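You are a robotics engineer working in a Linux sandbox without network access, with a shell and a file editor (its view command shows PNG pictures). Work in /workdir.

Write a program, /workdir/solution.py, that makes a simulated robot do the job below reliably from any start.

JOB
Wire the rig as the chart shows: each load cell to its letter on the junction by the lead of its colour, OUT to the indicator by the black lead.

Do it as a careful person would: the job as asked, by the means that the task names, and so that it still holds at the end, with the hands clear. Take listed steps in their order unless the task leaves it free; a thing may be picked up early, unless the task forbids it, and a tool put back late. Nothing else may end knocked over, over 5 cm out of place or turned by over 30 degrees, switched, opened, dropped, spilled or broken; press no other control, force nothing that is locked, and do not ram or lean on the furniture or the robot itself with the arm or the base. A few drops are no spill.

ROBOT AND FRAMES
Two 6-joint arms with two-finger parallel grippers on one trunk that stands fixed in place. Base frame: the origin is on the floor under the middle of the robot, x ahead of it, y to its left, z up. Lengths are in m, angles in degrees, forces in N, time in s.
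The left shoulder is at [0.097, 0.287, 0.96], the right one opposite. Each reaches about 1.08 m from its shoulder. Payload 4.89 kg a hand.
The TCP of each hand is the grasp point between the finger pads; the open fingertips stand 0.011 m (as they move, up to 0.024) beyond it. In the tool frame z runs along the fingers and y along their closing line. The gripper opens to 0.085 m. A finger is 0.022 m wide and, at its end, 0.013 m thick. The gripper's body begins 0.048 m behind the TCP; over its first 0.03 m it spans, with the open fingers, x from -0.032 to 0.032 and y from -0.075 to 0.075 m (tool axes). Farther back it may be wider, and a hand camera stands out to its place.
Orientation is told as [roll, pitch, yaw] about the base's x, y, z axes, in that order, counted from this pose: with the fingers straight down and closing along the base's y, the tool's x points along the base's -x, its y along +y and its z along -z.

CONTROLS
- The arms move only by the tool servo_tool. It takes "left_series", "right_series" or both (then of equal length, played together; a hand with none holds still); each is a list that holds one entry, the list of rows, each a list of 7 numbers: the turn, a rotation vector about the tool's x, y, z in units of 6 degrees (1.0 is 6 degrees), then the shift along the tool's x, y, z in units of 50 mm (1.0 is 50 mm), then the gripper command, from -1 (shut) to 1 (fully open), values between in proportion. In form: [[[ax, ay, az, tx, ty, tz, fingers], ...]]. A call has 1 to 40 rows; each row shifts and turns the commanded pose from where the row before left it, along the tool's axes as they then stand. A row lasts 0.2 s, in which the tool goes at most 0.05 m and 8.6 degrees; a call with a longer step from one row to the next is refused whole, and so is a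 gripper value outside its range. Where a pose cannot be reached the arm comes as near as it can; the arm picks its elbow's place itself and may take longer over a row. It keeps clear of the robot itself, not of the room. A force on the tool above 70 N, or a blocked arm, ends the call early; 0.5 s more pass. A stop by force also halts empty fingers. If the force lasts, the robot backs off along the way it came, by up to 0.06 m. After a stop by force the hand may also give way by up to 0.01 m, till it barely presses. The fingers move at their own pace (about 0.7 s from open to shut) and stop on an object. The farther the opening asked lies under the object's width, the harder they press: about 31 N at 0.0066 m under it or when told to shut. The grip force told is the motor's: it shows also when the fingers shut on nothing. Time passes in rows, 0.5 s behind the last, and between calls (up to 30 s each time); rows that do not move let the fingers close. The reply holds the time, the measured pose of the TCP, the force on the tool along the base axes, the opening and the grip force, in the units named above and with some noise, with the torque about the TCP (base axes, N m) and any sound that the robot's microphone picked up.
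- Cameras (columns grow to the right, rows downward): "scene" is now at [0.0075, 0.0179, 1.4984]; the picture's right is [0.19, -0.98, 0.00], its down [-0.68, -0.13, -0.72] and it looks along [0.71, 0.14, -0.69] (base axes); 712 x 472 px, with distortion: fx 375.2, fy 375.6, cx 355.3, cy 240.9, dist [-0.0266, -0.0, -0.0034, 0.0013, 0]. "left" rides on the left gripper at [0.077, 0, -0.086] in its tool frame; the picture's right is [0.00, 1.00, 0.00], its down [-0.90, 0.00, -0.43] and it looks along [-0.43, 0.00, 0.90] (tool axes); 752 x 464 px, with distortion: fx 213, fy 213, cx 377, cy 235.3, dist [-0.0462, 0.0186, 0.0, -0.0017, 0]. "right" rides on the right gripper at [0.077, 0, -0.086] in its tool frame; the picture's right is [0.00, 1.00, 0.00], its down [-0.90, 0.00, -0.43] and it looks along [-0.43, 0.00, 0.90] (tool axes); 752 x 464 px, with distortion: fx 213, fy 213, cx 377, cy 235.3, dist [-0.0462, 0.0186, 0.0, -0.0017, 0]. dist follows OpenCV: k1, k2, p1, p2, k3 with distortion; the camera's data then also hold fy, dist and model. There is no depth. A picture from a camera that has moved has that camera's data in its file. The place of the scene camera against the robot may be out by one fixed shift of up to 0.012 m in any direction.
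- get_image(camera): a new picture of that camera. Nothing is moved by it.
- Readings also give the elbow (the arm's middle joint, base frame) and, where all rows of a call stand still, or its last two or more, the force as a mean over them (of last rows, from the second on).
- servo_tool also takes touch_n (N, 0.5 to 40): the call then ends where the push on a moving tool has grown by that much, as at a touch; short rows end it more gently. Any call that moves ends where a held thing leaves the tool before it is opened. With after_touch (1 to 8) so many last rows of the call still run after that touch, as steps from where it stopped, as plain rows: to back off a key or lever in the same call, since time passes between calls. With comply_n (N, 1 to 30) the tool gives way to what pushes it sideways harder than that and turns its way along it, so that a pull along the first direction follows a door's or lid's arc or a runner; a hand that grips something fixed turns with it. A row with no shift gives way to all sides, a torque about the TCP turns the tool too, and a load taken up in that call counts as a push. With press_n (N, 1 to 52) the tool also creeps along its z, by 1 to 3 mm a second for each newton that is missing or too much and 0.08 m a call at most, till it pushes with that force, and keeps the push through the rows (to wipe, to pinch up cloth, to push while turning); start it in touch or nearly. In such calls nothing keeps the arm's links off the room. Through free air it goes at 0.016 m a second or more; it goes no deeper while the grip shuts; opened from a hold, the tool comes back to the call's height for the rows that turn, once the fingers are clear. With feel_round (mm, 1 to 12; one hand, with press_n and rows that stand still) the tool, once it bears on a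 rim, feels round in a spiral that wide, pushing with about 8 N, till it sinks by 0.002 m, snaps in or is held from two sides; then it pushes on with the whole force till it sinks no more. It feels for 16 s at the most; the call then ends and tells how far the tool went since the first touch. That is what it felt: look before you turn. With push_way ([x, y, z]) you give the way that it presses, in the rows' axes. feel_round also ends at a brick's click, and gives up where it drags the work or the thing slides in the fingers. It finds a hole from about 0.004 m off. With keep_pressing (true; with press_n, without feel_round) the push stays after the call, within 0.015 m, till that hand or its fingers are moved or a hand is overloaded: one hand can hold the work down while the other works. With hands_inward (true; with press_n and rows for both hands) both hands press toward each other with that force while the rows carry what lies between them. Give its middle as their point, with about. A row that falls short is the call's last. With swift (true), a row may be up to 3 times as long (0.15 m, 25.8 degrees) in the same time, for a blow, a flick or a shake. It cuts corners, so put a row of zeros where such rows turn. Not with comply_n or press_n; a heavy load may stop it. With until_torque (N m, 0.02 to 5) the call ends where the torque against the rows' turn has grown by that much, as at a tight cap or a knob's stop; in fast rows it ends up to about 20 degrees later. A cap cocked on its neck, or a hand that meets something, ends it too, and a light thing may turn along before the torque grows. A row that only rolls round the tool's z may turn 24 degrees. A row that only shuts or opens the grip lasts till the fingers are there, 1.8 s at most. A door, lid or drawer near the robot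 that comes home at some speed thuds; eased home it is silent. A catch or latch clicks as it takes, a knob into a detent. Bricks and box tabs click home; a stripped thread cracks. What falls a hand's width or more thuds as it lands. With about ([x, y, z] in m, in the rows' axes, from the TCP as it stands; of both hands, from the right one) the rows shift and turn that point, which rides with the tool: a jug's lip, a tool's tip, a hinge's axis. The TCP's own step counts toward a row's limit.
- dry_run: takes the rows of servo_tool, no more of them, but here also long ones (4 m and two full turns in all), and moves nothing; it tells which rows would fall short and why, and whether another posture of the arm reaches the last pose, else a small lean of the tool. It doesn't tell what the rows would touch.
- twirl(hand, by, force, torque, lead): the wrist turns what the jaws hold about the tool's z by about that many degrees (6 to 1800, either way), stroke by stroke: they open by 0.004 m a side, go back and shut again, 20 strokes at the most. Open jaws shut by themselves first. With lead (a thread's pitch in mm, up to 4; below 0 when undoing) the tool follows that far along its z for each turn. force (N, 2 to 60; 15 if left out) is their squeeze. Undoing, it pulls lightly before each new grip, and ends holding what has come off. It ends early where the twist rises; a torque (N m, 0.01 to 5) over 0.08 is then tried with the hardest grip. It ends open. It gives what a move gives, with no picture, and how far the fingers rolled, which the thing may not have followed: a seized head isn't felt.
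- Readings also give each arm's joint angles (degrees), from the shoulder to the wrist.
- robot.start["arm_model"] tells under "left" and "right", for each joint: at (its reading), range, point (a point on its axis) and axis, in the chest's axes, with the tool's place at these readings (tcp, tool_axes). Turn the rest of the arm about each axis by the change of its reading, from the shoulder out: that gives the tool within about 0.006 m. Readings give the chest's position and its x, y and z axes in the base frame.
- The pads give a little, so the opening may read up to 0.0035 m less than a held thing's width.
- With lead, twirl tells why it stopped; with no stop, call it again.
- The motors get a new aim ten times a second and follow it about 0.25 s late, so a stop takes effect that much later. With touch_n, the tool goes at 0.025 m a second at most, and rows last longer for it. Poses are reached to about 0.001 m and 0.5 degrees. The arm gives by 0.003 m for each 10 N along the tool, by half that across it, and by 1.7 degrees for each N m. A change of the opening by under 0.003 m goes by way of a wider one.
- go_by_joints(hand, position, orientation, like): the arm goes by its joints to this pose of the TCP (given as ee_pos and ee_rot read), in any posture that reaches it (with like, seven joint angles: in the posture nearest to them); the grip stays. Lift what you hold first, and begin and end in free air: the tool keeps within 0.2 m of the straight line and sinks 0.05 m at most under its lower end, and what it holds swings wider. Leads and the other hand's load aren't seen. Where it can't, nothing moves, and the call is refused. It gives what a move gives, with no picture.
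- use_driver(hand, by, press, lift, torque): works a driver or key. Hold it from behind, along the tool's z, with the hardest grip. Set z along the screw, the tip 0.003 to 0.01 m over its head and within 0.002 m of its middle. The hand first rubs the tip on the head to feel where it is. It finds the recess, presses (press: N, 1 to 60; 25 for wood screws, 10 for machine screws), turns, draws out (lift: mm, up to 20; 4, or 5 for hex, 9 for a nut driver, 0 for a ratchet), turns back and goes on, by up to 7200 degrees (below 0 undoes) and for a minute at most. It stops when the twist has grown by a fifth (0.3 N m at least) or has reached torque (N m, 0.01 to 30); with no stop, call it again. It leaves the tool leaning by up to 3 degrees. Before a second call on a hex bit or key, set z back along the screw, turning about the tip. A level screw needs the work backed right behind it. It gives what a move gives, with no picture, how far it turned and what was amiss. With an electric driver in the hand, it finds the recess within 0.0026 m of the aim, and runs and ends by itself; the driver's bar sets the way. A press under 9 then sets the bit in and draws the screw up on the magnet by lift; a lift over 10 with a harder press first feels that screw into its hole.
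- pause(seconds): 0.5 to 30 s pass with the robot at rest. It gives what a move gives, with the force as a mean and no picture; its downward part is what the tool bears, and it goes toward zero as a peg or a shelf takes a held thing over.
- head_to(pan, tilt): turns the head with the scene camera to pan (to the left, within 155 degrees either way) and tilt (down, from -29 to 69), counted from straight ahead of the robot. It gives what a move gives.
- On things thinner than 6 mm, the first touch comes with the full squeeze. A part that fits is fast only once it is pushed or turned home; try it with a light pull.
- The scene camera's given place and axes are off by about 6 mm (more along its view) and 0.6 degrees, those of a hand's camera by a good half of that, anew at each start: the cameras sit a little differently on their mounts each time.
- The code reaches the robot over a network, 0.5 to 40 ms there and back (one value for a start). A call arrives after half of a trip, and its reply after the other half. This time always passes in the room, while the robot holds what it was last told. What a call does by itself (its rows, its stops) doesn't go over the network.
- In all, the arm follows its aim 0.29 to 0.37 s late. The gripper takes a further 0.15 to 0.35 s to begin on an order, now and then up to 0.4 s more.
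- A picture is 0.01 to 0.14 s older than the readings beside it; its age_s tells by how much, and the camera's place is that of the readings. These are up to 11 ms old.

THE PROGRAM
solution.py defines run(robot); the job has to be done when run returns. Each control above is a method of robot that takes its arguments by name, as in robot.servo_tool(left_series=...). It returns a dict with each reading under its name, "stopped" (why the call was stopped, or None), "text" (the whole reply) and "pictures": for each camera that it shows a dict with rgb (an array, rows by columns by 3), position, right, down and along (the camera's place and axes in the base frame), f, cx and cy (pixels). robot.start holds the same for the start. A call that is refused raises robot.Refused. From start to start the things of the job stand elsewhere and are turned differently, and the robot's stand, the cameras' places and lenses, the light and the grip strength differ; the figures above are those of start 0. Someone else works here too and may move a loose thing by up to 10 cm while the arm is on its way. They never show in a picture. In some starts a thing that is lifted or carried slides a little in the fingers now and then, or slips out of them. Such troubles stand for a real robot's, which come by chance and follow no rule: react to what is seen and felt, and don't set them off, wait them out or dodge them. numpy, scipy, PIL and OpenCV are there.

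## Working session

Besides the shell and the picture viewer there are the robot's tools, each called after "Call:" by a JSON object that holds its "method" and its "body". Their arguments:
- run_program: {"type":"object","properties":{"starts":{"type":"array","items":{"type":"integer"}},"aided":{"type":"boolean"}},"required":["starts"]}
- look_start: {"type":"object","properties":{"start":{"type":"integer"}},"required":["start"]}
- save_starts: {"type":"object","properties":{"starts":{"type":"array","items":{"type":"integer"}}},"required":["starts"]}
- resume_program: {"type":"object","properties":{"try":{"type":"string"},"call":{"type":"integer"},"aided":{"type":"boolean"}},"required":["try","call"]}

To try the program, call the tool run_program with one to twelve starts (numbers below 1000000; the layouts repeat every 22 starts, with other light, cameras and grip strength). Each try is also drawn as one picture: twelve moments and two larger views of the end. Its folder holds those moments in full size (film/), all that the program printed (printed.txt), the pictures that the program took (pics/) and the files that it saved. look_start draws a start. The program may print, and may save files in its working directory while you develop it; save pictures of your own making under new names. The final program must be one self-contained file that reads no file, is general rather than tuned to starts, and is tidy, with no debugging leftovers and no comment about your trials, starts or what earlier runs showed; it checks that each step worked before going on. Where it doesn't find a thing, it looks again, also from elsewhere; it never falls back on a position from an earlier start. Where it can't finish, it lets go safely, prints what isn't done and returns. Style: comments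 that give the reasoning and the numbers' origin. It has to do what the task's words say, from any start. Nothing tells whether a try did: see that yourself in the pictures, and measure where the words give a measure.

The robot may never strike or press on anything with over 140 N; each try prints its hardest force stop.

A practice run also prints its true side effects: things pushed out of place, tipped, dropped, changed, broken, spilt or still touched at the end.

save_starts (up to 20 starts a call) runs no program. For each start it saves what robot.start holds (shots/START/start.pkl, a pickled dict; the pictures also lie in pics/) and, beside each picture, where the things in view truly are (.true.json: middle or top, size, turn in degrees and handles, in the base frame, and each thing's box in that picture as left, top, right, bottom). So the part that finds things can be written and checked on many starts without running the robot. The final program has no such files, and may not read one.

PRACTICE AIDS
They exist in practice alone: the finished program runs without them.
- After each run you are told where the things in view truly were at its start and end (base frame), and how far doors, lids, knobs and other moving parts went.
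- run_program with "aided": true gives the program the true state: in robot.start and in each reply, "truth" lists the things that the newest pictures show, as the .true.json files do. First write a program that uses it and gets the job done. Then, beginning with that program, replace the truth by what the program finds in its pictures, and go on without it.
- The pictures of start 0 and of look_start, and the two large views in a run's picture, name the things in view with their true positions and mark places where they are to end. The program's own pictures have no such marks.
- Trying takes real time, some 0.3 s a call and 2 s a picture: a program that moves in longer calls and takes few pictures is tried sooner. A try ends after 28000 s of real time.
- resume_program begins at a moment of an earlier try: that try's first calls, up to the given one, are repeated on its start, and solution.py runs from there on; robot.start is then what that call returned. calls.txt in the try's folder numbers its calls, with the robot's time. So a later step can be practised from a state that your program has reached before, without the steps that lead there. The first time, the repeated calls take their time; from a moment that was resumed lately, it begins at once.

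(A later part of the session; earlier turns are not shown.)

```bash
cd /workdir && cat src/1_base.py
```

```text
"""Wires the three-cell weighing rig."""
import itertools
from dataclasses import dataclass

import cv2
import numpy as np
from scipy import ndimage
from scipy.optimize import least_squares
from scipy.spatial.transform import Rotation

# ------------------------------------------------------------------ the parts
# Sizes in m, measured with the calibrated hand cameras.  Rig frame: origin on
# the table under the third cell's socket, x into the rig's front, y to the left.
SOCKET_Y = np.array([0.170, 0.085, 0.0, -0.099, -0.143, -0.187, -0.231, -0.335])
SOCKET_NAMES = ("the left cell", "the middle cell", "the right cell",
                "junction A", "junction B", "junction C", "OUT", "the indicator")
OUT, INDICATOR = 6, 7
SOCKET_Z = 0.040
TAG_Z = 0.060                  # middle of a cell's colour tag
BENCH_Z = 0.74                 # usual bench height: only a first guess, then measured
COLOURS = ("yellow", "green", "red", "black")
BLACK, METAL = 3, 4            # layers of a TopView, after the three tints
LEAD_LENGTH = (0.50, 0.50, 0.43, 0.43)     # from plug to plug
UP = np.array([0.0, 0.0, 1.0])
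FINGERS_DOWN = np.diag([-1.0, 1.0, -1.0])
FULL_GAP = 0.085


class Trouble(Exception):
    """The job cannot go on."""


class Setback(Exception):
    """A step did not work out; the hand lets go, and the bench is looked at anew."""


def unit(v):
    return v / np.linalg.norm(v, axis=-1, keepdims=True)


def wrap(degrees):
    return (degrees + 180) % 360 - 180


def turn(axes, *degrees):
    return Rotation.from_euler(axes, degrees if len(axes) > 1 else degrees[0], degrees=True).as_matrix()


def tool_axes(heading, lean=0.0, roll=0.0, rise=0.0):
    """Tool axes for something long that points along `heading` and `rise`s.

    The fingers close across it, point forward by `lean` and are rolled about it.
    """
    return turn("ZYX", heading, -rise, roll) @ turn("y", -lean) @ FINGERS_DOWN


def ramp(values, low, high):
    return np.clip((values - low) / (high - low), 0, 1)


# -------------------------------------------------------------------- pictures
class Picture:
    """A picture with its camera; `mount` is the camera's shift and turn on its holder."""

    def __init__(self, data, mount=np.zeros(6)):
        self.data = data
        self.rgb = np.ascontiguousarray(data["rgb"])
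        axes = np.stack([data["right"], data["down"], data["along"]], 1)
        self.position = data["position"] + axes @ mount[:3]
        self.axes = axes @ Rotation.from_rotvec(mount[3:]).as_matrix()

    def project(self, points):
        """Pixels of base points; far outside the picture for those that are not before the lens."""
        d = self.data
        c = (points - self.position) @ self.axes
        depth = np.maximum(c[..., 2], 1e-6)
        x, y = c[..., 0] / depth, c[..., 1] / depth
        r = x * x + y * y
        k1, k2, p1, p2, k3 = d.get("dist", np.zeros(5))
        s = 1 + r * (k1 + r * (k2 + r * k3))
        u = d["f"] * (x * s + 2 * p1 * x * y + p2 * (r + 2 * x * x)) + d["cx"]
        v = d.get("fy", d["f"]) * (y * s + 2 * p2 * x * y + p1 * (r + 2 * y * y)) + d["cy"]
        # Beyond 68 degrees off the axis (r > 6) the lens model folds back.
        return np.where((r < 6)[..., None], np.stack([u, v], -1), -1e3)

    def sample(self, points, image=None):
        """The picture's (or a layer's) values at an array of points; 0 outside it."""
        uv = self.project(points).astype(np.float32)
        image = self.rgb if image is None else image
        flat = uv.reshape(-1, uv.shape[-2], 2)
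        values = cv2.remap(image, flat[..., 0], flat[..., 1], cv2.INTER_LINEAR)
        return values.reshape(uv.shape[:-1] + image.shape[2:])


def tints(rgb):
    """How yellow, green and red each pixel is; 1 is a tag's or a plug's full colour."""
    r, g, b = np.moveaxis(rgb.astype(np.float32), -1, 0)
    total = r + g + b + 30     # the 30 keeps the grain of dark pixels from looking coloured
    return np.stack([(np.minimum(r, g) - b) / 0.30, (g - np.maximum(r, b)) / 0.20,
                     (r - np.maximum(g, b)) / 0.42], -1) / total[..., None]


def lattice(first, second):
    """All sums of a row of `first` and a row of `second`, as a 2-d array of points."""
    return np.asarray(first)[:, None] + np.asarray(second)[None]


# ------------------------------------------------------------------------ arms
class Arm:
    """One arm: its readings, its reach, its moves and its camera."""

    def __init__(self, robot, side, readings):
        self.robot, self.side, self.readings = robot, side, readings
        self.mount = np.zeros(6)
        self.balance = np.ones(3)  # gains that take the colour cast out of its camera
        self.gap = FULL_GAP        # the opening last asked for
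        self.heard = ""
        model = robot.start["arm_model"][side]
        point, axis = np.array(model["point"]), np.array(model["axis"])
        self.base = np.array(robot.start["chest position"]) + point[0]

        def in_plane(v):
            return np.linalg.norm(v - (v @ axis[1]) * axis[1])
        self.length = in_plane(point[3] - point[1]) + in_plane(point[4] - point[3])
        self.sideways = (point[5] - point[0]) @ axis[1]
        self.wrist_link = in_plane(point[6] - point[5] - ((point[6] - point[5]) @ axis[6]) * axis[6])
        self.hand_link = abs((np.array(model["tcp"]) - point[5]) @ axis[6])

    def read(self, name):
        return np.array(self.readings[f"{self.side}_{name}"], float)

    @property
    def position(self):
        return self.read("ee_pos")

    @property
    def axes(self):
        return turn("xyz", *self.read("ee_rot")) @ FINGERS_DOWN

    def posture(self, position, axes):
        """The arm's bearing (degrees) at a tool pose, and how far (m) it is from stretched out."""
        wrist = position - self.hand_link * axes[:, 2] - self.base
        bearing = np.arctan2(wrist[1], wrist[0]) - np.arcsin(self.sideways / np.hypot(*wrist[:2]))
        across = np.array([-np.sin(bearing), np.cos(bearing), 0])
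        forearm_end = wrist - self.sideways * across - self.wrist_link * unit(np.cross(axes[:, 2], across))
        return np.degrees(bearing), self.length - np.linalg.norm(forearm_end)

    def angles(self, position, axes):
        """Roll, pitch and yaw, the yaw counted the way round that the last joint can go."""
        roll, pitch, yaw = Rotation.from_matrix(axes @ FINGERS_DOWN).as_euler("xyz", degrees=True)
        bearing = self.posture(position, axes)[0]
        return np.array([roll, pitch, bearing + wrap(yaw - bearing)])

    def reaches(self, position, axes):
        """Within 12 mm of stretched out the elbow moves wildly; the last joint ends at 175 degrees."""
        bearing, spare = self.posture(position, axes)
        return spare > 0.012 and abs(self.angles(position, axes)[2] - bearing) < 165

    def note(self, reply):
        self.readings.update({k: v for k, v in reply.items() if k.startswith(("left_", "right_"))})
        self.heard += " " + str(reply.get("heard") or "")
        return reply["stopped"]

    def move(self, *poses, gap=None, step=0.045, still=0, **options):
        """Goes through (position, axes) poses in rows of `step`; returns why it stopped, if it did."""
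        if gap is not None:
            self.gap = gap
        fingers = float(np.clip(2 * self.gap / FULL_GAP - 1, -1, 1))
        position, axes = self.position, self.axes
        rows = []
        for goal, goal_axes in poses:
            start, first, last = position, self.angles(position, axes), self.angles(goal, goal_axes)
            count = int(max(np.linalg.norm(goal - start) / step, np.abs(last - first).sum() / 8)) + 1
            for share in np.arange(1, count + 1) / count:
                there = start + share * (goal - start)
                new = turn("xyz", *(first + share * (last - first))) @ FINGERS_DOWN
                spin = np.degrees(Rotation.from_matrix(axes.T @ new).as_rotvec())
                rows.append([*(spin / 6).tolist(), *((there - position) @ axes / 0.05).tolist(), fingers])
                position, axes = there, new
        rows += [[0.0] * 6 + [fingers]] * still
        for i in range(0, len(rows), 40):
            stopped = self.note(self.robot.servo_tool(**{self.side + "_series": [rows[i:i + 40]]}, **options))
            if stopped:
                return stopped
        return None

    def set_gap(self, gap):
        self.move(gap=gap, still=1)

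    def look(self):
        """A picture lags its readings by up to 0.14 s, so the arm first comes to rest."""
        self.note(self.robot.pause(seconds=0.5))
        return Picture(self.robot.get_image(camera=self.side)["pictures"][self.side], self.mount)
```

```bash
cd /workdir && sed -n 1,420p src/5_job.py
```

```text
# --------------------------------------------------------------------- the job
# Hand poses (point, heading, lean, roll) from which each camera sees several sockets.
SOCKET_VIEWS = {
    "left": [([-0.11, -0.03, 0.14], 0, 45, 0), ([-0.09, 0.03, 0.13], -35, 35, 0), ([-0.10, 0.04, 0.12], 0, 8, 0),
             ([-0.09, -0.10, 0.13], 35, 35, 0), ([-0.09, -0.15, 0.13], 0, 35, -30), ([-0.09, -0.25, 0.12], 0, 35, 30)],
    "right": [([-0.10, -0.28, 0.13], 0, 45, 0), ([-0.09, -0.30, 0.13], 35, 35, 0),
              ([-0.10, -0.22, 0.13], 10, 35, -30), ([-0.11, -0.32, 0.14], 15, 15, 0)]}
MOST_STEPS = 45                # nine steps do the job if nothing goes wrong
LEAST_HOLD = 0.011             # fingers closer than this hold a boot (8 mm) or less, not a plug
ASIDE_Y = 0.30                 # from here on to the left, no cable of a wired cell comes
TRAVEL_Z = 0.12                # TCP height at which the hand's wide parts pass over the whole rig


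class Job:
    def __init__(self, robot):
        self.robot = robot
        readings = dict(robot.start)
        self.arms = self.left, self.right = [Arm(robot, side, readings) for side in ("left", "right")]
        self.rig = None
        self.wanted = {}       # socket: colour of the lead that belongs in it
        self.filled = set()
        self.active = None     # the arm that is not parked
        self.views, self.plugs = [], []
        self.spots = [[] for _ in COLOURS]     # where each lead's second plug has been laid
        self.tried = []        # (kind of step, place of its plug), to try something else after a failure

    # ---- getting about
    def park(self, arm):
        """Out to its own side, where it hides nothing from the head and leaves the other arm room."""
        position = arm.base + [0.45, 0.22 * np.sign(arm.base[1]), 0.1]
        arm.move((arm.position + UP * max(position[2] - 0.1 - arm.position[2], 0), arm.axes), (position, tool_axes(0)))
        self.active = None

    def travel(self, arm, pose, *further, **options):
        """Up to the travel height, over, and down to the pose; the other arm is parked first."""
        if self.active not in (None, arm):
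            self.park(self.active)
        self.active = arm
        level = self.rig.origin[2] + TRAVEL_Z
        over = [(position + UP * (level - position[2]), axes)
                for position, axes in ((arm.position, arm.axes), pose) if position[2] < level - 0.005]
        return arm.move(*over, pose, *further, **options)

    def carry(self, arm, *poses, **options):
        if arm.move(*poses, **options) or arm.read("finger_gap") < LEAST_HOLD:
            raise Setback("the plug slipped out or was held back")

    def let_go(self, arm):
        """Opens just enough to free a plug and draws back, so as not to sweep its neighbours."""
        if arm.gap == 0:
            arm.set_gap(min(max(arm.read("finger_gap") + 0.011, PICK_GAP), FULL_GAP))
        if self.rig.to_rig(arm.position)[2] < 0.08:
            arm.move(backed((arm.position, arm.axes), 0.06), step=0.03)

    def bring_down(self, arm):
        """After a setback, a plug still held above the sockets' height is taken down, not dropped."""
        x, y, z = self.rig.to_rig(arm.position)
        if arm.gap == 0 and arm.read("finger_gap") > LEAST_HOLD and z > 0.065:
            heading = arm.angles(arm.position, arm.axes)[2]
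            self.come_down(arm, (self.rig.to_base([np.clip(x, -0.2, -0.09), y, 0.032]), tool_axes(heading)))

    # ---- finding the rig
    def head_pictures(self):
        for head in (None, (15, 45), (35, 45), (-10, 45), (15, 35)):
            if head:
                self.left.note(self.robot.head_to(pan=head[0], tilt=head[1]))
            yield Picture(self.robot.get_image(camera="scene")["pictures"]["scene"])

    def find_rig(self):
        """Finds the sockets, and which colour belongs in each."""
        for arm in self.arms:
            self.park(arm)
        for picture in self.head_pictures():
            self.rig = spot_rig(picture)
            cells = self.rig and self.measure_rig()
            if cells:
                break
        else:
            raise Trouble("the rig was not found")
        charts = (read_chart(view, self.rig) for view in itertools.chain([picture], self.head_pictures()))
        letters = next(filter(None, charts), None)
        if not letters:
            print("The chart can't be read; the cells are taken to stand in the order of their letters.")
        self.wanted = dict(enumerate(cells + (letters or cells) + (BLACK, BLACK)))

    def measure_rig(self):
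        """Measures the roughly known rig with both hands' cameras; returns the cells' colours, or None."""
        views = []
        for arm in self.arms:
            for point, *angles in SOCKET_VIEWS[arm.side]:
                self.travel(arm, self.rig.pose(point, *angles), gap=FULL_GAP)
                views.append((arm, arm.look()))
                if len(views) == 1:
                    self.rig = match_row(views[0][1], self.rig)
                    if not self.rig:
                        self.park(arm)
                        return None
        self.park(self.active)
        self.rig, good_views, miss = calibrate(views, self.rig)
        if good_views < 2 or miss > 0.4:
            return None
        pictures = {arm: Picture(picture.data, arm.mount) for arm, picture in views[::-1]}
        for arm in self.arms:
            arm.balance = colour_balance(pictures[arm], self.rig)
        return read_tags(pictures[self.left], self.rig, self.left.balance)

    # ---- finding plugs
    def free(self, colour):
        return [socket for socket, wanted in self.wanted.items() if wanted == colour and socket not in self.filled]

    def overview(self, arm, x, y, roll=0.0):
        """A map of the bench from the rig to its front edge, 0.28 m each way from `y`."""
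        self.travel(arm, self.rig.pose([x, y, 0.22], 0, 0, roll), gap=FULL_GAP)
        return TopView(arm.look(), self.rig, arm, [-0.14, y], np.array([0.18, 0.28]), 0.001)

    def seat(self, socket, views):
        """How far (m) the right plug stands out of this socket, or None if it isn't there."""
        shifts = [ring_shift(view.picture, view.balance, self.wanted[socket],
                             self.rig.to_base([-RING_FRONT, SOCKET_Y[socket], SOCKET_Z]), self.rig.axes[:, 0], 0.003)
                  for view in views if abs(view.camera[1] - SOCKET_Y[socket]) < 0.25]
        return min((-shift for shift in shifts if shift is not None and shift > -0.011), default=None)

    def survey(self, wide=False):
        """Looks over the bench: which plugs are home, and where the others lie."""
        stops = [(self.left, -0.085, 0.2), (self.left, -0.085, 0.0), (self.left, -0.085, -0.22, 15)]
        if wide:
            stops = [(self.left, -0.1, 0.42), (self.left, -0.15, 0.1), (self.left, -0.15, -0.1), *stops,
                     (self.right, -0.1, -0.42)]
        elif self.rig.to_rig(self.left.position)[1] < 0:
            stops.reverse()
        self.views = [self.overview(*stop) for stop in stops]
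        plugs = []
        for socket, colour in self.wanted.items():
            out = self.seat(socket, self.views)
            if socket in self.filled and (out is None or out > 0.003):
                # A cable may just hide it: look from one side before calling it out.
                out = self.seat(socket, [self.overview(self.left, -0.12, max(SOCKET_Y[socket] + 0.08, -0.2), 12)])
                if out is None or out > 0.003:
                    self.filled.remove(socket)
            if socket not in self.filled and out is not None:
                plugs.append(self.plug_at(socket, out))
        colours = [colour for colour in range(len(COLOURS)) if self.free(colour)]
        # Plugs in their sockets stand 3 cm higher than lying ones, and so seem to lie inside the rig.
        plugs += [plug for view in self.views for plug in find_plugs(view, colours)
                  if plug.score > 0.28 and plug.centre[0] < -0.005 and view.covers(plug.centre)]
        self.plugs = [[plug for plug in distinct(plugs) if plug.colour == colour][:len(self.free(colour))]
                      for colour in range(len(COLOURS))]

    def plug_at(self, socket, out=0.0):
        return Plug(self.wanted[socket], np.array([-RING_FRONT - out, SOCKET_Y[socket], SOCKET_Z, 0, 0]), 1.0)

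    def close_look(self, grasp):
        """Looks at the plug from just above it, since it may have been moved; returns it as it lies now."""
        arm, plug = grasp.arm, grasp.plug
        position, axes = grasp.pose
        # Shifted toward the pin, so that the fingers hide none of the plug.
        poses = [(position + 0.085 * UP + s * self.rig.axes @ direction(plug.pose[3]), axes) for s in (0.025, 0.01, 0)]
        pose = next((p for p in poses if arm.reaches(*p) and clearance(self.rig, self.filled, p, PICK_GAP) > 0.008),
                    backed(grasp.pose, 0.08))
        self.travel(arm, pose, gap=PICK_GAP)
        if plug.view is None:
            return plug
        view = TopView(arm.look(), self.rig, arm, plug.centre, np.array([0.085, 0.085]), 0.0005)
        for seen in find_plugs(view, [plug.colour]):
            if seen.score > 0.28 and np.linalg.norm(seen.centre - plug.centre) < 0.012:
                return seen
        raise Setback("the plug is no longer there")

    # ---- choosing
    def way(self, plug, socket, arms):
        """The best grasp by which one of the arms can bring this plug home to this socket, or None."""
        others = {k for k in self.filled if np.linalg.norm(self.plug_at(k).centre - plug.centre) > 0.01}
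        for arm in arms:
            for grasp in grasps(self.rig, others, arm, plug):
                if entry_roll(self.rig, others, arm, grasp.grip, socket) is not None:
                    return grasp
        return None

    def crowding(self, colour):
        """A measure of how much of other leads lies round a place, from 0 to 1; what is nearer counts for more."""
        things = [view.things_but(colour) for view in self.views]
        rings = np.arange(0.002, 0.07, 0.002)[:, None, None] * direction(np.arange(0, 360, 6.0))

        def at(spot):
            i = np.argmin([abs(view.camera[1] - spot[1]) for view in self.views])
            return self.views[i].at(spot + rings, things[i]).mean()
        return at

    def clear_spots(self, colour, near, distance):
        """Places for a plug, with their cost: bare, midway between rig and edge, and about so far from `near`."""
        crowding, anchor = self.crowding(colour), self.anchor(colour)
        spots = [np.array([x, y, PLUG_RADIUS]) for x in np.arange(-0.18, -0.09, 0.02) for y in np.arange(-0.44, 0.45, 0.02)]
        if anchor is not None:
            spots = [s for s in spots if np.linalg.norm(s - self.plug_at(anchor).centre) < LEAD_LENGTH[colour] - 0.13]
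        return sorted(((12 * crowding(s) + 4 * abs(s[0] + 0.12) + 5 * abs(np.linalg.norm((s - near)[:2]) - distance), s)
                       for s in spots), key=lambda item: item[0])

    def anchor(self, colour):
        return next((socket for socket in self.filled if self.wanted[socket] == colour), None)

    def steps(self, colour):
        """What can be done for this lead: (cost, kind, plug, arguments)."""
        plugs, free, anchor = self.plugs[colour], self.free(colour), self.anchor(colour)
        for plug in plugs + ([] if anchor is None else [self.plug_at(anchor)]):
            if anchor is not None and plug in plugs:
                kind, socket, cost = self.finish, free[0], 0.0
            elif anchor is not None:
                # Laying the lead anew is gentler than shoving other cables off its loose plug.
                kind, socket, cost = self.begin, anchor, 0.9
            else:
                kind, socket, cost = self.begin, free[0], float(plug.centre[1] < ASIDE_Y)
            grasp = self.way(plug, socket, self.arms)
            if grasp:
                yield cost + grasp.cost + 0.3 * (grasp.arm is self.right), kind, plug, (grasp, socket)
        for plug, arm in itertools.product(plugs, self.arms):
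            holds = list(pinches(self.rig, self.filled, arm, plug)) if plug.view else []
            if holds:
                yield 4, self.fetch, plug, (arm, *holds[2 * self.tries(self.fetch, plug) % len(holds)], plug)

    def aside_steps(self, colour, others):
        """Steps that clear away the leads whose plugs would all come to lie under this one's cable.

        The foremost goes first: tossed by a lead lifted from under it, it could fall off the bench.
        """
        right_end = SOCKET_Y[self.free(colour)].min() - 0.06
        for turn_in_job, other in enumerate(others):
            plugs = self.plugs[other]
            if self.anchor(other) is None and all(right_end < plug.centre[1] < ASIDE_Y for plug in plugs):
                for plug in plugs:
                    grasp = self.way(plug, self.free(other)[0], [self.left])
                    if grasp:
                        cost = grasp.cost + 0.4 * turn_in_job + 8 * min(p.centre[0] for p in plugs) + 2 * plug.centre[0]
                        yield cost, self.set_aside, plug, (grasp, self.free(other)[0])

    def tries(self, kind, plug):
        return sum(kind == other and np.linalg.norm(plug.centre - place) < 0.02 for other, place in self.tried)

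    def leads_to_do(self):
        """In the job's order, but a lead once begun is finished first.

        From A to C, each lead's cable also keeps to the left of the plugs still lying on the right.
        """
        colours = [self.wanted[socket] for socket in (0, 1, 2, OUT)]
        return sorted(filter(self.free, colours), key=lambda colour: colour == BLACK or self.anchor(colour) is None)

    def choose(self):
        """The next step, as (kind, plug, arguments), or None; what has failed before counts as worse."""
        leads = self.leads_to_do()
        groups = [self.steps(colour) for colour in leads]
        if leads and self.anchor(leads[0]) is None:
            groups.insert(0, self.aside_steps(leads[0], leads[1:]))
        for group in groups:
            options = [(cost + 1.6 * self.tries(kind, plug), kind, plug, arguments)
                       for cost, kind, plug, arguments in group
                       if self.tries(kind, plug) < (2 if kind == self.set_aside else 5)]
            if options:
                return min(options, key=lambda option: option[0])[1:]
        return None

    # ---- handling plugs
    def come_down(self, arm, pose):
        """The last 2 cm go gently, in case a finger lands on something."""
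        arm.move(backed(pose, 0.05), backed(pose, 0.02), step=0.03)
        arm.move(pose, step=0.004, touch_n=8)
        return np.linalg.norm(pose[0] - arm.position)

    def pick(self, grasp, socket):
        """Takes the plug up and returns its Grip."""
        arm = grasp.arm
        grasp = self.way(self.close_look(grasp), socket, [arm])
        if not grasp:
            raise Setback("the plug can't be taken as it lies")
        position, axes = grasp.pose
        if grasp.landing.any():
            self.come_down(arm, (position + grasp.landing + 0.001 * UP, axes))
            arm.move((position + 0.001 * UP, axes), step=0.004, touch_n=12)
            arm.move(grasp.pose, touch_n=8)
        else:
            self.come_down(arm, grasp.pose)
        if np.linalg.norm(position - arm.position) > 0.0035:
            raise Setback("something is in the fingers' way")
        arm.set_gap(0)
        if abs(arm.read("finger_gap") - PLUG_GAP) > 0.002:
            raise Setback("the fingers did not close on the plug alone")
        # Backward first, which draws the pin out of a socket or from under a cable.
        in_socket = grasp.plug.view is None
        back = position - 0.022 * self.rig.axes @ direction(grasp.plug.pose[3]) + 0.004 * UP * (not in_socket)
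        if not in_socket and not (grasp.landing.any() and clearance(self.rig, self.filled, (back, axes), PLUG_GAP) > 0.003):
            back = position
        self.carry(arm, (back, axes), step=0.006)
        self.carry(arm, backed((back, axes), 0.04), step=0.015)
        return grasp.grip

    def plug_in(self, arm, grip, socket):
        """Brings the held plug to the socket and pushes it in till it snaps home."""
        roll = entry_roll(self.rig, self.filled, arm, grip, socket)
        colour = self.wanted[socket]

        def before(distance, higher=0.0):
            return grip.pose(self.rig, [-distance - PIN_TIP, SOCKET_Y[socket], SOCKET_Z + higher], roll=roll)
        level = self.rig.origin[2] + TRAVEL_Z
        rise = [(arm.position + UP * (level - arm.position[2]), arm.axes)] if arm.position[2] < level else []
        self.carry(arm, *rise, before(0.05, 0.055), before(0.03), before(0.02), step=0.025)
        centre = arm.position + arm.axes @ grip.middle
        slid = ring_shift(arm.look(), arm.balance, colour, centre, self.rig.axes[:, 0], 0.014)
        if slid is not None:
            for higher in (0.0, -0.0035, 0.0035) if slid > 0 else (0.0, 0.0035, -0.0035):
                self.carry(arm, before(0.004 + max(slid, 0), higher), step=0.006)
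                arm.heard = ""
                # The pin goes in 10 mm with about 9 N; the arm gives by 3 mm meanwhile.
                arm.move(before(-0.016 + min(slid, 0), higher), step=0.002, touch_n=18)
                if "snap" in arm.heard:
                    self.filled.add(socket)
                    return
                self.carry(arm, before(0.008 + max(slid, 0), higher), step=0.006)
            self.carry(arm, before(0.03), step=0.015)
        self.lay_down(arm, grip, socket)
        raise Setback("the plug did not go in")

    def lay_down(self, arm, grip, socket):
        """Puts the held plug on a bare spot near its socket, to take it again from there."""
        for _, spot in self.clear_spots(self.wanted[socket], self.plug_at(socket).centre, 0.1):
            pose = grip.pose(self.rig, spot)
            if arm.reaches(*pose) and arm.reaches(*backed(pose, 0.1)):
                self.carry(arm, backed(pose, 0.06), step=0.02)
                self.come_down(arm, pose)
                return

    def hoist_path(self, arm, grip, colour, spot, end, heading):
        """Poses that lift the held lead right off the bench, stand its other plug on `spot` and lay the
        cable out toward `end`; None if they are out of reach.  Dragged, it would rake up the other leads.
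        """
        length = LEAD_LENGTH[colour]
        here = np.array([-0.14, np.clip(self.rig.to_rig(arm.position)[1], -0.33, 0.42), 0])
        # The hanging plug passes 6 cm over the bench, touches down, and is tipped over by the cable.
        points = [(here, 0.14), (here, length + 0.09), (spot, length + 0.09), (spot, length + 0.01),
                  (0.65 * spot + 0.35 * end, length - 0.06), (0.25 * spot + 0.75 * end, 0.6 * length), (end, 0.16)]
        path = [backed((arm.position, arm.axes), 0.03)]
        for point, height in points:
            # Aloft the pin points up and to the rig: the cable hangs clear of the hand, and the arm reaches farthest.
            aloft = ramp(height, 0.18, 0.4)
            path.append(grip.pose(self.rig, [*point[:2], height], heading * (1 - aloft), 50 * aloft))
        return path if all(arm.reaches(*pose) for pose in path) else None

    def set_aside(self, grasp, socket):
        """Lays a lead out in a lane of its own, with one plug far to the left as a handle."""
        arm, colour = grasp.arm, grasp.plug.colour
        grip, crowding = self.pick(grasp, socket), self.crowding(colour)
        lanes = []
        for x, y in itertools.product((-0.195, -0.13, -0.065), (0.42, 0.39, 0.36)):
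            end = np.array([x, y, PLUG_RADIUS])
            spot = end + [-0.2 * x, 0.02 - LEAD_LENGTH[colour], 0]
            cost = 12 * (2 * crowding(end) + np.mean([crowding(p) for p in np.linspace(spot, end, 8)])) + x - 3 * y
            lanes.append((cost, spot, end))
        for _, spot, end in sorted(lanes, key=lambda lane: lane[0]):
            path, pose = self.hoist_path(arm, grip, colour, spot, end, 90), grip.pose(self.rig, end, 90)
            if path and arm.reaches(*pose):
                self.carry(arm, *path, step=0.015)
                self.come_down(arm, pose)
                return
        raise Setback("there is no lane for it")

    def begin(self, grasp, socket):
        """Lifts a lead by one plug, loose or seated, lays the other on a bare spot, and plugs the first in."""
        arm, colour = grasp.arm, grasp.plug.colour
        self.filled.discard(socket)
        grip = self.pick(grasp, socket)
        # 0.18 m of the lead go into its bend out of the socket; more slack would shove the laid plug away.
        # A spot that was used for this lead before has not served.
        plans = [(cost + 0.5 * sum(np.linalg.norm(spot - old) < 0.05 for old in self.spots[colour]), spot, k)
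                 for k in self.free(colour) if entry_roll(self.rig, self.filled, arm, grip, k) is not None
                 for cost, spot in self.clear_spots(colour, self.plug_at(k).centre, LEAD_LENGTH[colour] - 0.18)]
        for _, spot, k in sorted(plans, key=lambda plan: plan[0]):
            path = self.hoist_path(arm, grip, colour, spot, np.array([-0.11, SOCKET_Y[k], 0]), 0)
            if path:
                self.spots[colour].append(spot)
                self.carry(arm, *path, step=0.015)
                socket = k
                break
        self.plug_in(arm, grip, socket)

    def finish(self, grasp, socket):
        self.plug_in(grasp.arm, self.pick(grasp, socket), socket)

    def fetch(self, arm, pose, gap, plug):
        """Moves a plug that can't be taken as it lies to a bare spot where it can."""
        free, heading = self.free(plug.colour), plug.pose[3]
        for (_, spot), swing in itertools.product(self.clear_spots(plug.colour, plug.centre, 0.08)[:25],
                                                  (0, -40, -80)):
            swing *= np.sign(wrap(heading))
            spin = turn("z", swing)
            goal = self.rig.to_base(spot) + spin @ (pose[0] - self.rig.to_base(plug.centre)), spin @ pose[1]
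            moved = Plug(plug.colour, np.array([*spot, heading + swing, 0]))
            if (abs(wrap(heading + swing)) < 125 and arm.reaches(*goal)
                    and clearance(self.rig, self.filled, goal, PINCH_GAP) > 0.005
                    and all(self.way(moved, socket, self.arms) for socket in free)):
                break
        else:
            raise Setback("there is no room for the plug")
        self.travel(arm, backed(pose, 0.08), gap=gap)
        if self.come_down(arm, pose) > 0.008:
            raise Setback("something is in the fingers' way")
        arm.set_gap(0)
        # Straight out from the rig first, under the plugs and cables that stand out of it.
        out = arm.position + 0.004 * UP - max(plug.centre[0] + 0.07, 0) * self.rig.axes[:, 0]
        self.carry(arm, (out, pose[1]), (goal[0] + 0.008 * UP, goal[1]), step=0.01)
        arm.move(goal, step=0.004, touch_n=6)

    def wire(self):
        self.find_rig()
        for _ in range(MOST_STEPS):
            self.survey()
            leads = self.leads_to_do()
            if not leads:
                return
            step = self.plugs[leads[0]] and self.choose()
            if not step:
                self.survey(wide=True)
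                step = self.choose()
            if not step:
```

```bash
cd /workdir && sed -n 420,460p src/5_job.py; cat src/3_see.py
```

```text
            if not step:
                raise Trouble("no loose plug can be taken")
            kind, plug, arguments = step
            self.tried.append((kind, plug.centre))
            try:
                kind(*arguments)
            except Setback as setback:
                print(f"The {COLOURS[plug.colour]} lead: {setback}; looking again.")
                self.bring_down(self.active)
            self.let_go(self.active)
        raise Trouble("too many steps failed")

    def stand_clear(self):
        if self.active:
            self.bring_down(self.active)
            self.let_go(self.active)
            self.park(self.active)


def run(robot):
    job = Job(robot)
    try:
        job.wire()
        print("All eight plugs are seen to be home.")
    except (Trouble, robot.Refused) as trouble:
        print(f"Not finished: {trouble}.")
        for socket in sorted(set(job.wanted) - job.filled):
            print(f"The {COLOURS[job.wanted[socket]]} lead is not in {SOCKET_NAMES[socket]}.")
    finally:
        job.stand_clear()
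# ----------------------------------------------------------- plugs and cables
# Along a plug, from its middle: black boot -24..-14 mm, coloured body -14..7,
# metal ring 7..15, pin 15..25.  Body and ring are 16 mm thick, the cable 4.
PLUG_RADIUS, BODY_FRONT, RING_FRONT, PIN_TIP = 0.008, 0.007, 0.015, 0.025
OWN = -1                       # stands for the layer of the plug's own colour


def direction(heading, rise=0.0):
    heading, rise = np.radians(heading), np.radians(rise)
    return np.stack([np.cos(heading) * np.cos(rise), np.sin(heading) * np.cos(rise),
                     np.sin(rise) * np.ones_like(heading)], -1)


def fingertip(gap):
    """How far the fingertips stand beyond the TCP: they swing on 57.5 mm links, from 11 to 24 mm."""
    return np.sqrt(0.0575 ** 2 - (gap / 2 - 0.0055) ** 2) - 0.033


@dataclass(eq=False)
class Plug:
    colour: int
    pose: np.ndarray           # x, y, z in the rig frame, heading and rise of the pin in degrees
    score: float = 0.0
    view: object = None        # the TopView that shows what lies round it

    @property
    def centre(self):
        return self.pose[:3]

    def point(self, along):
        return self.centre + along * direction(*self.pose[3:])


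class TopView:
    """A hand picture redrawn as a map of the bench, and sorted into layers from 0 to 1."""

    def __init__(self, picture, rig, arm, middle, half_size, cell):
        self.picture, self.balance = picture, arm.balance
        self.camera, self.cell = rig.to_rig(picture.position), cell
        self.corner = np.asarray(middle[:2]) - half_size
        xs, ys = (self.corner[i] + np.arange(0, 2 * half_size[i], cell) for i in (0, 1))
        self.points = lattice(np.outer(xs, [1, 0, 0]), np.outer(ys, [0, 1, 0]) + PLUG_RADIUS * UP)
        points = rig.to_base(self.points)
        u, v = np.moveaxis(picture.project(points), -1, 0)
        finger_row = picture.project(arm.position + arm.axes @ [0.013, 0, fingertip(arm.gap) + 0.001])[1]
        self.seen = (u > 0) & (u < picture.rgb.shape[1] - 1) & (v > 0) & (v < finger_row)
        self.rgb = picture.sample(points)
        on_bench = self.seen & (self.points[..., 0] < -0.004)

        # The bare bench under this light and shadow: a median over 5 cm, which no plug can sway.
        skip = max(round(0.002 / cell), 1)
        small, known = self.rgb[::skip, ::skip], on_bench[::skip, ::skip]
        nearest = ndimage.distance_transform_edt(~known, return_distances=False, return_indices=True)
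        mirrored = np.clip(2 * nearest - np.indices(known.shape), 0, np.reshape(known.shape, (2, 1, 1)) - 1)
        bench = cv2.medianBlur(small[tuple(np.where(known[tuple(mirrored)], mirrored, nearest))], 25)
        bench = cv2.resize(cv2.blur(bench.astype(np.float32), (3, 3)), self.rgb.shape[1::-1])
        ratio = (self.rgb + np.float32(5)) / (bench + 5)

        colour = ramp(tints(self.rgb * arm.balance), 0.15, 0.6)
        plain = 1 - colour.max(2)
        # Against the blue bench, black stands out most in blue and metal in red.  A shadow
        # keeps the bench's hue, while on grey things red gains some 35 % on blue.
        grey = ramp(ratio[..., 0] / ratio[..., 2], 1.05, 1.25)
        black = ramp(-ratio[..., 2], -0.9, -0.6) * (0.3 + 0.7 * grey) * plain
        metal = ramp(ratio[..., 0], 1.05, 1.4) * (0.3 + 0.7 * grey) * plain
        self.layers = (np.dstack([colour, black, metal]) * self.seen[..., None]).astype(np.float32)
        self.things = self.things_but(None)

    def things_but(self, colour):
        """Where plugs and cables of the other colours lie.  The bench gleams like metal, so that counts only at a plug."""
        things = ramp(self.layers[..., [c for c in range(METAL) if c != colour]].max(2), 0.4, 0.8)
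        width = round(0.008 / self.cell)
        bodies = ndimage.maximum_filter(ndimage.minimum_filter(things, width), 3 * width)
        return np.maximum(things, bodies * ramp(self.layers[..., METAL], 0.3, 0.7)).astype(np.float32)

    def at(self, points, layer):
        """A layer's values where the camera sees these points of the rig frame."""
        image = np.ascontiguousarray(self.layers[..., layer]) if np.ndim(layer) == 0 else layer
        sight = points - self.camera
        flat = (self.camera[:2] + sight[..., :2] * (PLUG_RADIUS - self.camera[2]) / sight[..., 2:] - self.corner)
        flat = (flat / self.cell).astype(np.float32).reshape(-1, flat.shape[-2], 2)
        return cv2.remap(image, flat[..., 1], flat[..., 0], cv2.INTER_LINEAR).reshape(points.shape[:-1])

    def covers(self, point):
        return self.at(point + 0.022 * direction(np.arange(0, 360, 45.0)), self.seen.astype(np.float32)).min() > 0.5


def outline(along, across, radius, outward, layer, weight):
    """Points on a plug's edge, on both sides of it; sizes in mm, `outward` along the plug (0: sideways)."""
    return [(s / 1000, side * t / 1000, np.sqrt(radius ** 2 - t ** 2) / 1000, outward, layer, weight)
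            for s in along for t in across for side in (-1, 1)]


LYING_EDGES = np.array(
    outline((-11, -8, -5, -2, 1, 4), (8,), 8, 0, OWN, 1) + outline((-14,), (5.2, 6.4), 7.6, -1, OWN, 1)
    + outline((7,), (1, 3.5, 6), 8, 1, OWN, 1) + outline((7,), (1, 3.5, 6), 8, -1, METAL, 1)
    + outline((9.5, 12.5), (8,), 8, 0, METAL, 1) + outline((15,), (4.5, 6.3), 8, 1, METAL, 0.7)
    + outline((21,), (3,), 3, 0, METAL, 0.5) + outline((-19, -22), (3.2,), 3.2, 0, BLACK, 1))


def edge_score(view, colour, poses, edges, margins):
    """For each pose, how much more of the right layer lies inside the plug's outline than outside."""
    axis = direction(poses[:, 3], poses[:, 4])[:, None]
    sight = unit(view.camera - poses[:, None, :3])
    ahead = (sight * axis).sum(-1, keepdims=True)
    top = unit(sight - ahead * axis)
    side, lengthwise = np.cross(top, axis), unit(axis - ahead * sight)
    along, across, height, outward = (edges[None, :, i, None] for i in range(4))
    # Where an end face is turned to the camera, its far rim is the outline.
    far_rim = (np.abs(along) > 0.01) & (outward * ahead > 0)
    points = poses[:, None, :3] + along * axis + across * side + np.where(far_rim, -height, height) * top
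    normal = np.where(outward == 0, np.sign(across) * side, outward * lengthwise)
    score = np.zeros(len(poses))
    for layer in np.unique(edges[:, 4]):
        these = edges[:, 4] == layer
        steps = np.concatenate([-np.array(margins), margins])[:, None, None, None]
        values = view.at(points[:, these] + steps * normal[:, these], colour if layer == OWN else int(layer))
        score -= (np.sign(steps[..., 0]) * values).sum(0) @ edges[these, 5]
    return score / len(margins) / edges[:, 5].sum()


def climb(score, pose, spread, rounds=7):
    """The best pose near this one, by drawing ever closer round the best samples."""
    draws = np.random.default_rng(0)
    spread = np.diag(np.asarray(spread, float))
    for _ in range(rounds):
        poses = np.vstack([pose, pose + draws.normal(size=(250, len(pose))) @ spread])
        scores = score(poses)
        best = poses[np.argsort(-scores)[:25]]
        pose, spread = best[0], 0.3 * spread + 0.7 * np.linalg.qr((best - best[0]) / 5, mode="r")
    return pose, scores.max()


def plug_score(views, colour, poses, margins=(0.0008, 0.002)):
    return np.mean([edge_score(view, colour, poses, LYING_EDGES, margins) for view in views], 0)


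def find_plugs(view, colours):
    """The plugs of these colours that lie on the bench in this view."""
    tries = np.array(list(itertools.product(*[np.arange(-0.006, 0.007, 0.003)] * 2, [0], range(0, 360, 15), [0])))
    tries[:, :3] += 0.003 * direction(tries[:, 3])     # the body's middle is 3 mm behind the plug's
    plugs = []
    for colour in colours:
        width = round(0.011 / view.cell)
        solid = cv2.blur(view.layers[..., colour] * (view.points[..., 0] < 0.004), (width, width))
        solid = cv2.GaussianBlur(solid, (0, 0), 0.002 / view.cell)
        peaks = (solid > 0.55) & (solid == ndimage.maximum_filter(solid, width))
        for point in view.points[peaks][np.argsort(-solid[peaks])[:25]]:
            poses = tries + [*point, 0, 0]
            scores = plug_score([view], colour, poses, (0.003,))
            if scores.max() > 0.25:
                pose, score = climb(lambda p: plug_score([view], colour, p), poses[scores.argmax()],
                                    (0.0015, 0.0015, 1e-9, 7, 1e-9), 4)
                plugs.append(Plug(colour, pose, score, view))
    return distinct(plugs)


def distinct(plugs):
    """The best of those that are one and the same plug."""
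    kept = []
    for plug in sorted(plugs, key=lambda p: -p.score):
        if all(np.linalg.norm(plug.centre - other.centre) > (0.015 if other.colour == plug.colour else 0.01)
               for other in kept):
            kept.append(plug)
    return kept


def ring_shift(picture, balance, colour, centre, axis, most):
    """How far along its axis a plug stands from `centre`, from -14 mm to `most`; None if there is none.

    It is told by the edge between the body and the metal ring.
    """
    sight = picture.position - centre
    top = unit(sight - (sight @ axis) * axis)
    around = np.radians(np.arange(-50, 51, 10))
    skin = PLUG_RADIUS * (np.outer(np.cos(around), top) + np.outer(np.sin(around), np.cross(top, axis)))
    shifts = np.arange(-0.024, most + 0.004, 0.00025)
    rgb = picture.sample(centre + lattice(np.outer(BODY_FRONT + shifts, axis), skin)) * balance
    # A black body has about half the ring's brightness or less, which counts like a full tint.
    body = -np.log(rgb.mean(2) + 5) if colour == BLACK else tints(rgb)[..., colour]
    profile = np.median(body, 1)
    edges = np.arange(40, len(shifts) - 16)
    sharp = np.array([profile[i - 16:i].mean() - profile[i:i + 16].mean() for i in edges])
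    long = np.array([np.median(profile[i - 40:i]) - profile[i:i + 16].mean() for i in edges])
    best = np.argmax(sharp * (long > 0.25))
    return shifts[edges[best]] if min(sharp[best], long[best]) > 0.25 else None
```

```bash
cd /workdir && cat src/4_grasp.py; cat dev/log.py dev/tail_x2.py; cat dev/sum.sh; cat tmp/ed.py; cat tmp/t12.py
```

```text
# -------------------------------------------------------------------- grasping
PLUG_GAP = 2 * PLUG_RADIUS
PICK_GAP = 0.027               # 5.5 mm to spare on each side of a plug, and little room for stray cables
PINCH_GAP = 0.056              # spans a plug from the pin's tip to the boot's end
# The gripper's outside: height above the fingertips, half depth, half width with shut
# fingers, and what share of the opening adds to that width.
HAND_SHAPE = np.array([(0.0, 0.011, 0.009, 0.5), (0.018, 0.011, 0.013, 0.5), (0.037, 0.014, 0.019, 0.5),
                       (0.051, 0.0195, 0.032, 0.5), (0.072, 0.032, 0.048, 0.3), (0.096, 0.0375, 0.063, 0.1),
                       (0.15, 0.045, 0.05, 0.0)])
CAMERA_BOX = np.array(list(itertools.product((0.055, 0.099), (-0.022, 0, 0.022), (-0.108, -0.064))))
# The rig as boxes (least x, y, z, greatest x, y, z): fronts of cells and junction,
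# the cells' taller backs, and the indicator with its buttons.
RIG_BOXES = [(0.0, -0.27, -1, 0.1, 0.205, 0.074), (0.03, -0.035, -1, 0.1, 0.205, 0.086),
             (0.0, -0.455, -1, 0.15, -0.303, 0.115), (-0.004, -0.455, -1, 0.1, -0.36, 0.06)]


def hand_points(gap):
    """Points all over the gripper and its camera, in the tool frame."""
    heights = np.arange(0, 0.15, 0.006)
    depth, width, share = (np.interp(heights, HAND_SHAPE[:, 0], column) for column in HAND_SHAPE.T[1:])
    rings = [np.stack([i * depth, j * (width + share * gap), fingertip(gap) - heights], 1)
             for i in (-1, 0, 1) for j in (-1, -0.5, 0.5, 1)]
    return np.vstack(rings + [CAMERA_BOX])


def clearance(rig, filled, pose, gap):
    """How far the hand at this pose is from the rig and from the plugs in the `filled` sockets."""
    boxes = np.array(RIG_BOXES + [(-0.04, y - PLUG_RADIUS, SOCKET_Z - PLUG_RADIUS, 0, y + PLUG_RADIUS,
                                   SOCKET_Z + PLUG_RADIUS) for y in SOCKET_Y[list(filled)]])
    points = rig.to_rig(pose[0] + hand_points(gap) @ pose[1].T)[:, None]
    return np.linalg.norm(np.maximum(np.maximum(boxes[:, :3] - points, points - boxes[:, 3:]), 0), axis=2).min()


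def backed(pose, distance):
    """The pose so far back along the fingers."""
    return pose[0] - distance * pose[1][:, 2], pose[1]


@dataclass
class Grip:
    """How a plug sits in the fingers: its middle in the tool frame, and their lean toward its pin."""
    middle: np.ndarray
    lean: float

    def pose(self, rig, point, heading=0.0, rise=0.0, roll=0.0):
        """The tool pose that has the plug's middle at this point of the rig frame."""
        axes = tool_axes(rig.yaw + heading, self.lean, roll, rise)
        return rig.to_base(point) - axes @ self.middle, axes


@dataclass
class Grasp:
    plug: Plug
    arm: Arm
    grip: Grip
    pose: tuple
    landing: np.ndarray        # where, from the pose, the fingers come down before they slide in
    cost: float


def clutter(plug, along):
    """The share of the fingers' way that other things lie in; a cable across it makes about 0.15."""
    if plug.view is None:
        return 0.0
    side = np.arange(0.0115, PICK_GAP / 2 + 0.012, 0.001)
    points = lattice(np.outer(np.concatenate([-side, side]), direction(plug.pose[3] + 90)),
                     [plug.point(along + s) for s in np.arange(-0.013, 0.0135, 0.001)])
    return plug.view.at(points, plug.view.things).mean()


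def grasps(rig, filled, arm, plug):
    """The ways for this arm to take this plug by its sides, the best first.

    Where something lies across it, the fingers come down ahead of it or astride
    its cable and slide along it, which shoves the other thing out of their way.
    """
    crowding = {s / 1000: clutter(plug, s / 1000) for s in range(-60, 61, 4)}
    along = min((-0.008, -0.004, 0.0), key=lambda s: crowding[s] + 2 * abs(s + 0.004))
    slides = sorted((20 * crowding[s] + (s != along) * (1.2 + 8 * abs(s - along)), s - along) for s in crowding)
    tips = np.array([(x, y, fingertip(PLUG_GAP)) for x in (-0.011, 0.011) for y in (-0.02, 0.02)])
    found = []
    for lean, roll in itertools.product((0, 10, 20), (0, -5, 5, -10, 10)):
        axes = tool_axes(plug.pose[3], lean, roll, plug.pose[4])
        # The fingers go as far down round the plug as the bench lets their lowest corner.
        depth = max((plug.point(along)[2] + (tips @ axes[2]).min() - 0.0004) / axes[2, 2], 0.014)
        overlap = fingertip(PLUG_GAP) - depth
        grip = Grip(depth * UP - along * direction(180, lean), lean)
        pose = grip.pose(rig, plug.centre, *plug.pose[3:], roll)
        if overlap < 0.002 or not (arm.reaches(*pose) and arm.reaches(*backed(pose, 0.08))):
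            continue
        room = min(clearance(rig, filled, backed(pose, d), PICK_GAP) for d in (0, 0.02))
        for cost, slide in slides if room > 0.003 else ():
            landing = slide * rig.axes @ direction(plug.pose[3])
            if not slide or all(arm.reaches(*p) and clearance(rig, filled, p, PICK_GAP) > 0.003
                                for p in (backed((pose[0] + landing, pose[1]), d) for d in (0, 0.03))):
                cost += 0.5 * ramp(-overlap, -0.006, -0.002) + 0.5 * ramp(-room, -0.01, -0.003)
                found.append(Grasp(plug, arm, grip, pose, landing, cost + 0.01 * abs(lean - 10) + 0.01 * abs(roll)))
                break
    return sorted(found, key=lambda grasp: grasp.cost)


def entry_roll(rig, filled, arm, grip, socket):
    """The roll with which the arm can push a plug so gripped into this socket, or None."""
    for roll in (0, -10, 10, -20, 20):
        pose = grip.pose(rig, [-RING_FRONT, SOCKET_Y[socket], SOCKET_Z], roll=roll)
        if (arm.reaches(*pose) and arm.reaches(*backed(pose, 0.07))
                and clearance(rig, filled, pose, PICK_GAP) > 0.003):
            return roll
    return None


def pinches(rig, filled, arm, plug):
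    """Poses and openings with which a hand that faces the rig can pinch a plug, however that lies.

    Such a hold is only good for moving the plug.  Up to 45 degrees askew, the
    fingers turn it square as they close.  Fingers that close along it must stay
    above its pin and boot (11 mm high), and meet its ends' upper rims.
    """
    skews = {heading: abs(wrap(2 * (plug.pose[3] - heading))) / 2 for heading in range(-60, 61, 10)}
    for heading in sorted(skews, key=lambda h: skews[h] if skews[h] <= 45 else 135 - skews[h]):
        if 45 < skews[heading] < 75:
            continue
        skew, lengthwise = np.radians(skews[heading]), skews[heading] > 45
        gap = PINCH_GAP if lengthwise else PICK_GAP + PLUG_GAP * (1 / np.cos(skew) - 1) + 0.022 * np.tan(skew)
        for lean, back in itertools.product((20, 30), (0.0, 0.005)):
            tip = plug.point(-0.002) - back * direction(heading) + UP * (0.003 if lengthwise else -0.002)
            pose = backed(rig.pose(tip, heading, lean), fingertip(0.029 if lengthwise else PLUG_GAP))
            if (arm.reaches(*pose) and arm.reaches(*backed(pose, 0.08)) and min(
                    clearance(rig, filled, backed(pose, d), g) for d in (0, 0.025) for g in (gap, 0.03)) > 0.002):
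                yield pose, gap
                break



# ---- dev logging
import pickle, time, traceback
np.set_printoptions(precision=4, suppress=True, linewidth=200)
LOG = open('log.txt', 'w'); SHOTS = []; T0 = time.time()
class Spy:
    def __init__(self, robot): self._r = robot; self.start = robot.start; self.t = 0; self.n = 0; self.pics = 0; self.truth = None
    def __getattr__(self, name):
        def call(**kw):
            r = getattr(self._r, name)(**kw); self.n += 1
            self.t = r.get('t', self.t)
            if r.get('heard') or r.get('stopped'):
                side = 'left' if 'left_series' in kw else 'right'
                log('   !', name, r.get('heard'), str(r.get('stopped'))[11:90], r.get(side+'_wrist_force'))
            if name == 'get_image': self.pics += 1; self.truth = r.get('truth')
            return r
        return call
SPY = None
def log(*a): print(f'{SPY.t:6.1f} c{SPY.n} p{SPY.pics}', *a, file=LOG, flush=True)
def brief(x):
    if isinstance(x, Plug): return f'{COLOURS[x.colour][0]}[{x.pose[0]*1e3:.0f},{x.pose[1]*1e3:.0f},{x.pose[2]*1e3:.0f} h{x.pose[3]:.0f} r{x.pose[4]:.0f} s{x.score:.2f}]'
    if isinstance(x, Grasp): return f'G({brief(x.plug)} {x.arm.side} {brief(x.grip)} c{x.cost:.2f} land{np.linalg.norm(x.landing)*1e3:.0f})'
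    if isinstance(x, Grip): return f'grip({x.middle[0]*1e3:.1f},{x.middle[2]*1e3:.1f} l{x.lean:.0f})'
    if isinstance(x, Arm): return x.side
    if isinstance(x, (list, tuple)): return ' '.join(map(brief, x))
    if isinstance(x, float): return f'{x:.3f}'
    if isinstance(x, np.ndarray) and x.ndim > 1: return ''
    return str(x)[:40]
gapinfo = lambda j: f"gap {float(j.active.read('finger_gap'))*1e3:.1f} at {(j.rig.to_rig(j.active.position)*1e3).round()}"
def trace(cls, name, extra=None, before=False):
    f = getattr(cls, name)
    def g(self, *a, **k):
        if before: log('>>', name, brief(a))
        try: r = f(self, *a, **k)
        except Setback as e:
            if before: log('XX', name, e, gapinfo(self))
            raise
        if not before: log(name, '->', brief(r) if r is not None else '', extra(self) if extra else '')
        return r
    setattr(cls, name, g)
_look = Arm.look
def look(self):
    p = _look(self)
    import sys
    SHOTS.append(dict(tag=sys._getframe(1).f_code.co_name, n=SPY.pics, t=SPY.t, side=self.side, data={k: v for k, v in p.data.items() if k != 'rgb'}, jpg=cv2.imencode('.png', p.rgb)[1], truth=SPY.truth, pos=self.position, axes=self.axes, gap=self.gap, read_gap=float(self.read('finger_gap')), grip=getattr(self, 'grip', None) and (self.grip.middle, self.grip.lean), filled=set(JOB.filled)))
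    return p
Arm.look = look
JOB = None
def begin(robot):
    global SPY, JOB
    SPY = Spy(robot); JOB = Job(SPY); return JOB
def finish():
    j = JOB
    if j.rig: pickle.dump(dict(shots=SHOTS, rig=(j.rig.origin, j.rig.yaw), mounts={a.side: a.mount for a in j.arms}, balance={a.side: a.balance for a in j.arms}), open('shots.pkl', 'wb'))
    log('end', sorted(j.filled), f'real {time.time()-T0:.0f}s')
print = lambda *a, **k: (__builtins__['print'] if isinstance(__builtins__, dict) else __builtins__.print)(*a, **k) if k else log('PRINT', *a)
_rs = ring_shift; SLID = [None]
def ring_shift(*a):
    r = _rs(*a)
    if a[-1] == 0.014: SLID[0] = r and round(r * 1000, 1)
    return r
trace(Job, 'survey', lambda j: brief(j.plugs) + ' F' + ''.join(map(str, sorted(j.filled)))); trace(Job, 'close_look'); trace(Job, 'pick', gapinfo)
trace(Job, 'plug_in', lambda j: f'slid {SLID[0]} ' + gapinfo(j)); trace(Job, 'lay_down', lambda j: f'slid {SLID[0]}')
for n in ('finish', 'fetch', 'begin', 'set_aside'): trace(Job, n, before=True)
trace(Job, 'hoist_path', before=True)
_seat = Job.seat; OUTS = []
def seat(self, socket, views):
    r = _seat(self, socket, views)
    if socket in self.filled and (r is None or abs(r) > 0.0012): log('   seat', socket, r and round(r * 1000, 1))
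    return r
Job.seat = seat
_pi = Job.plug_in
def plug_in(self, arm, grip, socket): arm.grip = grip; return _pi(self, arm, grip, socket)
Job.plug_in = plug_in
MOST_STEPS = 30
_run = run
_init = Job.__init__
def init(self, robot):
    global JOB
    JOB = self; _init(self, robot)
Job.__init__ = init
def run(robot):
    global SPY
    SPY = Spy(robot); SPY.Refused = robot.Refused
    try: _run(SPY)
    except Exception: log(traceback.format_exc())
    finish()
#!/bin/bash
# usage: sum.sh NNN : one line per start with the sequence of steps
cd /workdir
for d in $(ls -d runs/$1_start* | sort -V); do python3 - $d <<'P'
import sys,re
d=sys.argv[1]; out=''
for l in open(d+'/log.txt'):
    m=re.search(r'>> (finish|fetch|begin|set_aside) .*?([ygrb])\[',l)
    if m:
        k={'finish':'','fetch':'f','begin':'l','set_aside':'s'}[m[1]]; out+=' '+(k.upper()+':' if k else '')+m[2]+(l.split()[-1] if k not in ('f','s') else '')+('R' if ' right ' in l else '')+('~' if re.search(r'land[1-9]',l) else '')
    if ' XX ' in l: out+='(X '+' '.join(l.split(' gap')[0].split()[-4:])+')'
    if ' pop' in l: out+='{pop}'
    if 'its limit' in l: out+='{FORCE}'
    if 'thud' in l: out+='{thud}'
    if 'Not finished' in l or 'chart' in l or 'Error' in l or 'Refused' in l: out+=' !!'+l.strip()[-50:]
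    if ' end ' in l: out+=' => '+('DONE' if '[0, 1, 2, 3, 4, 5, 6, 7]' in l else 'FAIL '+l[l.index('['):l.index(']')+1])+' t'+l.split()[0]+' '+l.split()[-1]
n=int(d.split('start')[1]); print(f'{n}/{n%22}:',out)
P
done
def sub(path, old, new):
    s=open(path).read(); assert s.count(old)==1,(path,old[:50],s.count(old)); open(path,'w').write(s.replace(old,new))
def cut(path, a, b, new):
    s=open(path).read(); i=s.index(a); j=s.index(b,i) if b else len(s); open(path,'w').write(s[:i]+new+s[j:])
J='src/5_job.py'
import sys,time; sys.path.insert(0,'dev')
from shots import *
def fake(run,i):
    rig,shots=load(run); S=surveys(shots)[i]
    st=pickle.load(open('shots/0/start.pkl','rb'))
    j=Job(types.SimpleNamespace(start=st)); j.rig=rig; j.wanted=dict(enumerate([0,1,2,0,1,2,3,3])); j.filled=set(S[0]['filled'])
    it=iter(S*3)
    def ov(arm,x,y,roll=0):
        s=next(it); p=pic(s); return TopView(p,rig,s['arm'],[-0.14,rig.to_rig(s['pos'])[1]],np.array([0.18,0.28]),0.001)
    j.overview=ov; return j
def dry(j,c):
    kind,plug,args=c
    def pick(grasp,socket):
        a=grasp.arm; p,ax=backed(grasp.pose,0.04); a.readings[a.side+'_ee_pos']=p; a.readings[a.side+'_ee_rot']=Rotation.from_matrix(ax@FINGERS_DOWN).as_euler('xyz',degrees=True); return grasp.grip
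    j.pick=pick; j.carry=lambda *a,**k:None; j.come_down=lambda *a:0; j.plug_in=lambda a,g,s:print('     plug_in',s)
    hp=j.hoist_path
    def h(arm,grip,colour,spot,end,heading):
        r=hp(arm,grip,colour,spot,end,heading); print('     hoist',spot[:2].round(2),end[:2].round(2),bool(r),end=''); return r
    j.hoist_path=h
    if kind!=j.fetch: kind(*args)
    print()
if __name__=='__main__':
  for a in sys.argv[1:]:
    run,i=a.split(':')
    j=fake(run,int(i)); t=time.time(); j.survey(); t1=time.time(); c=j.choose(); t2=time.time()
    print(run,i,j.filled,f'{t1-t:.1f} {t2-t1:.1f}',c and (c[0].__name__,c[1].colour,c[1].pose.round(3)),end='')
    if c: dry(j,c)
```

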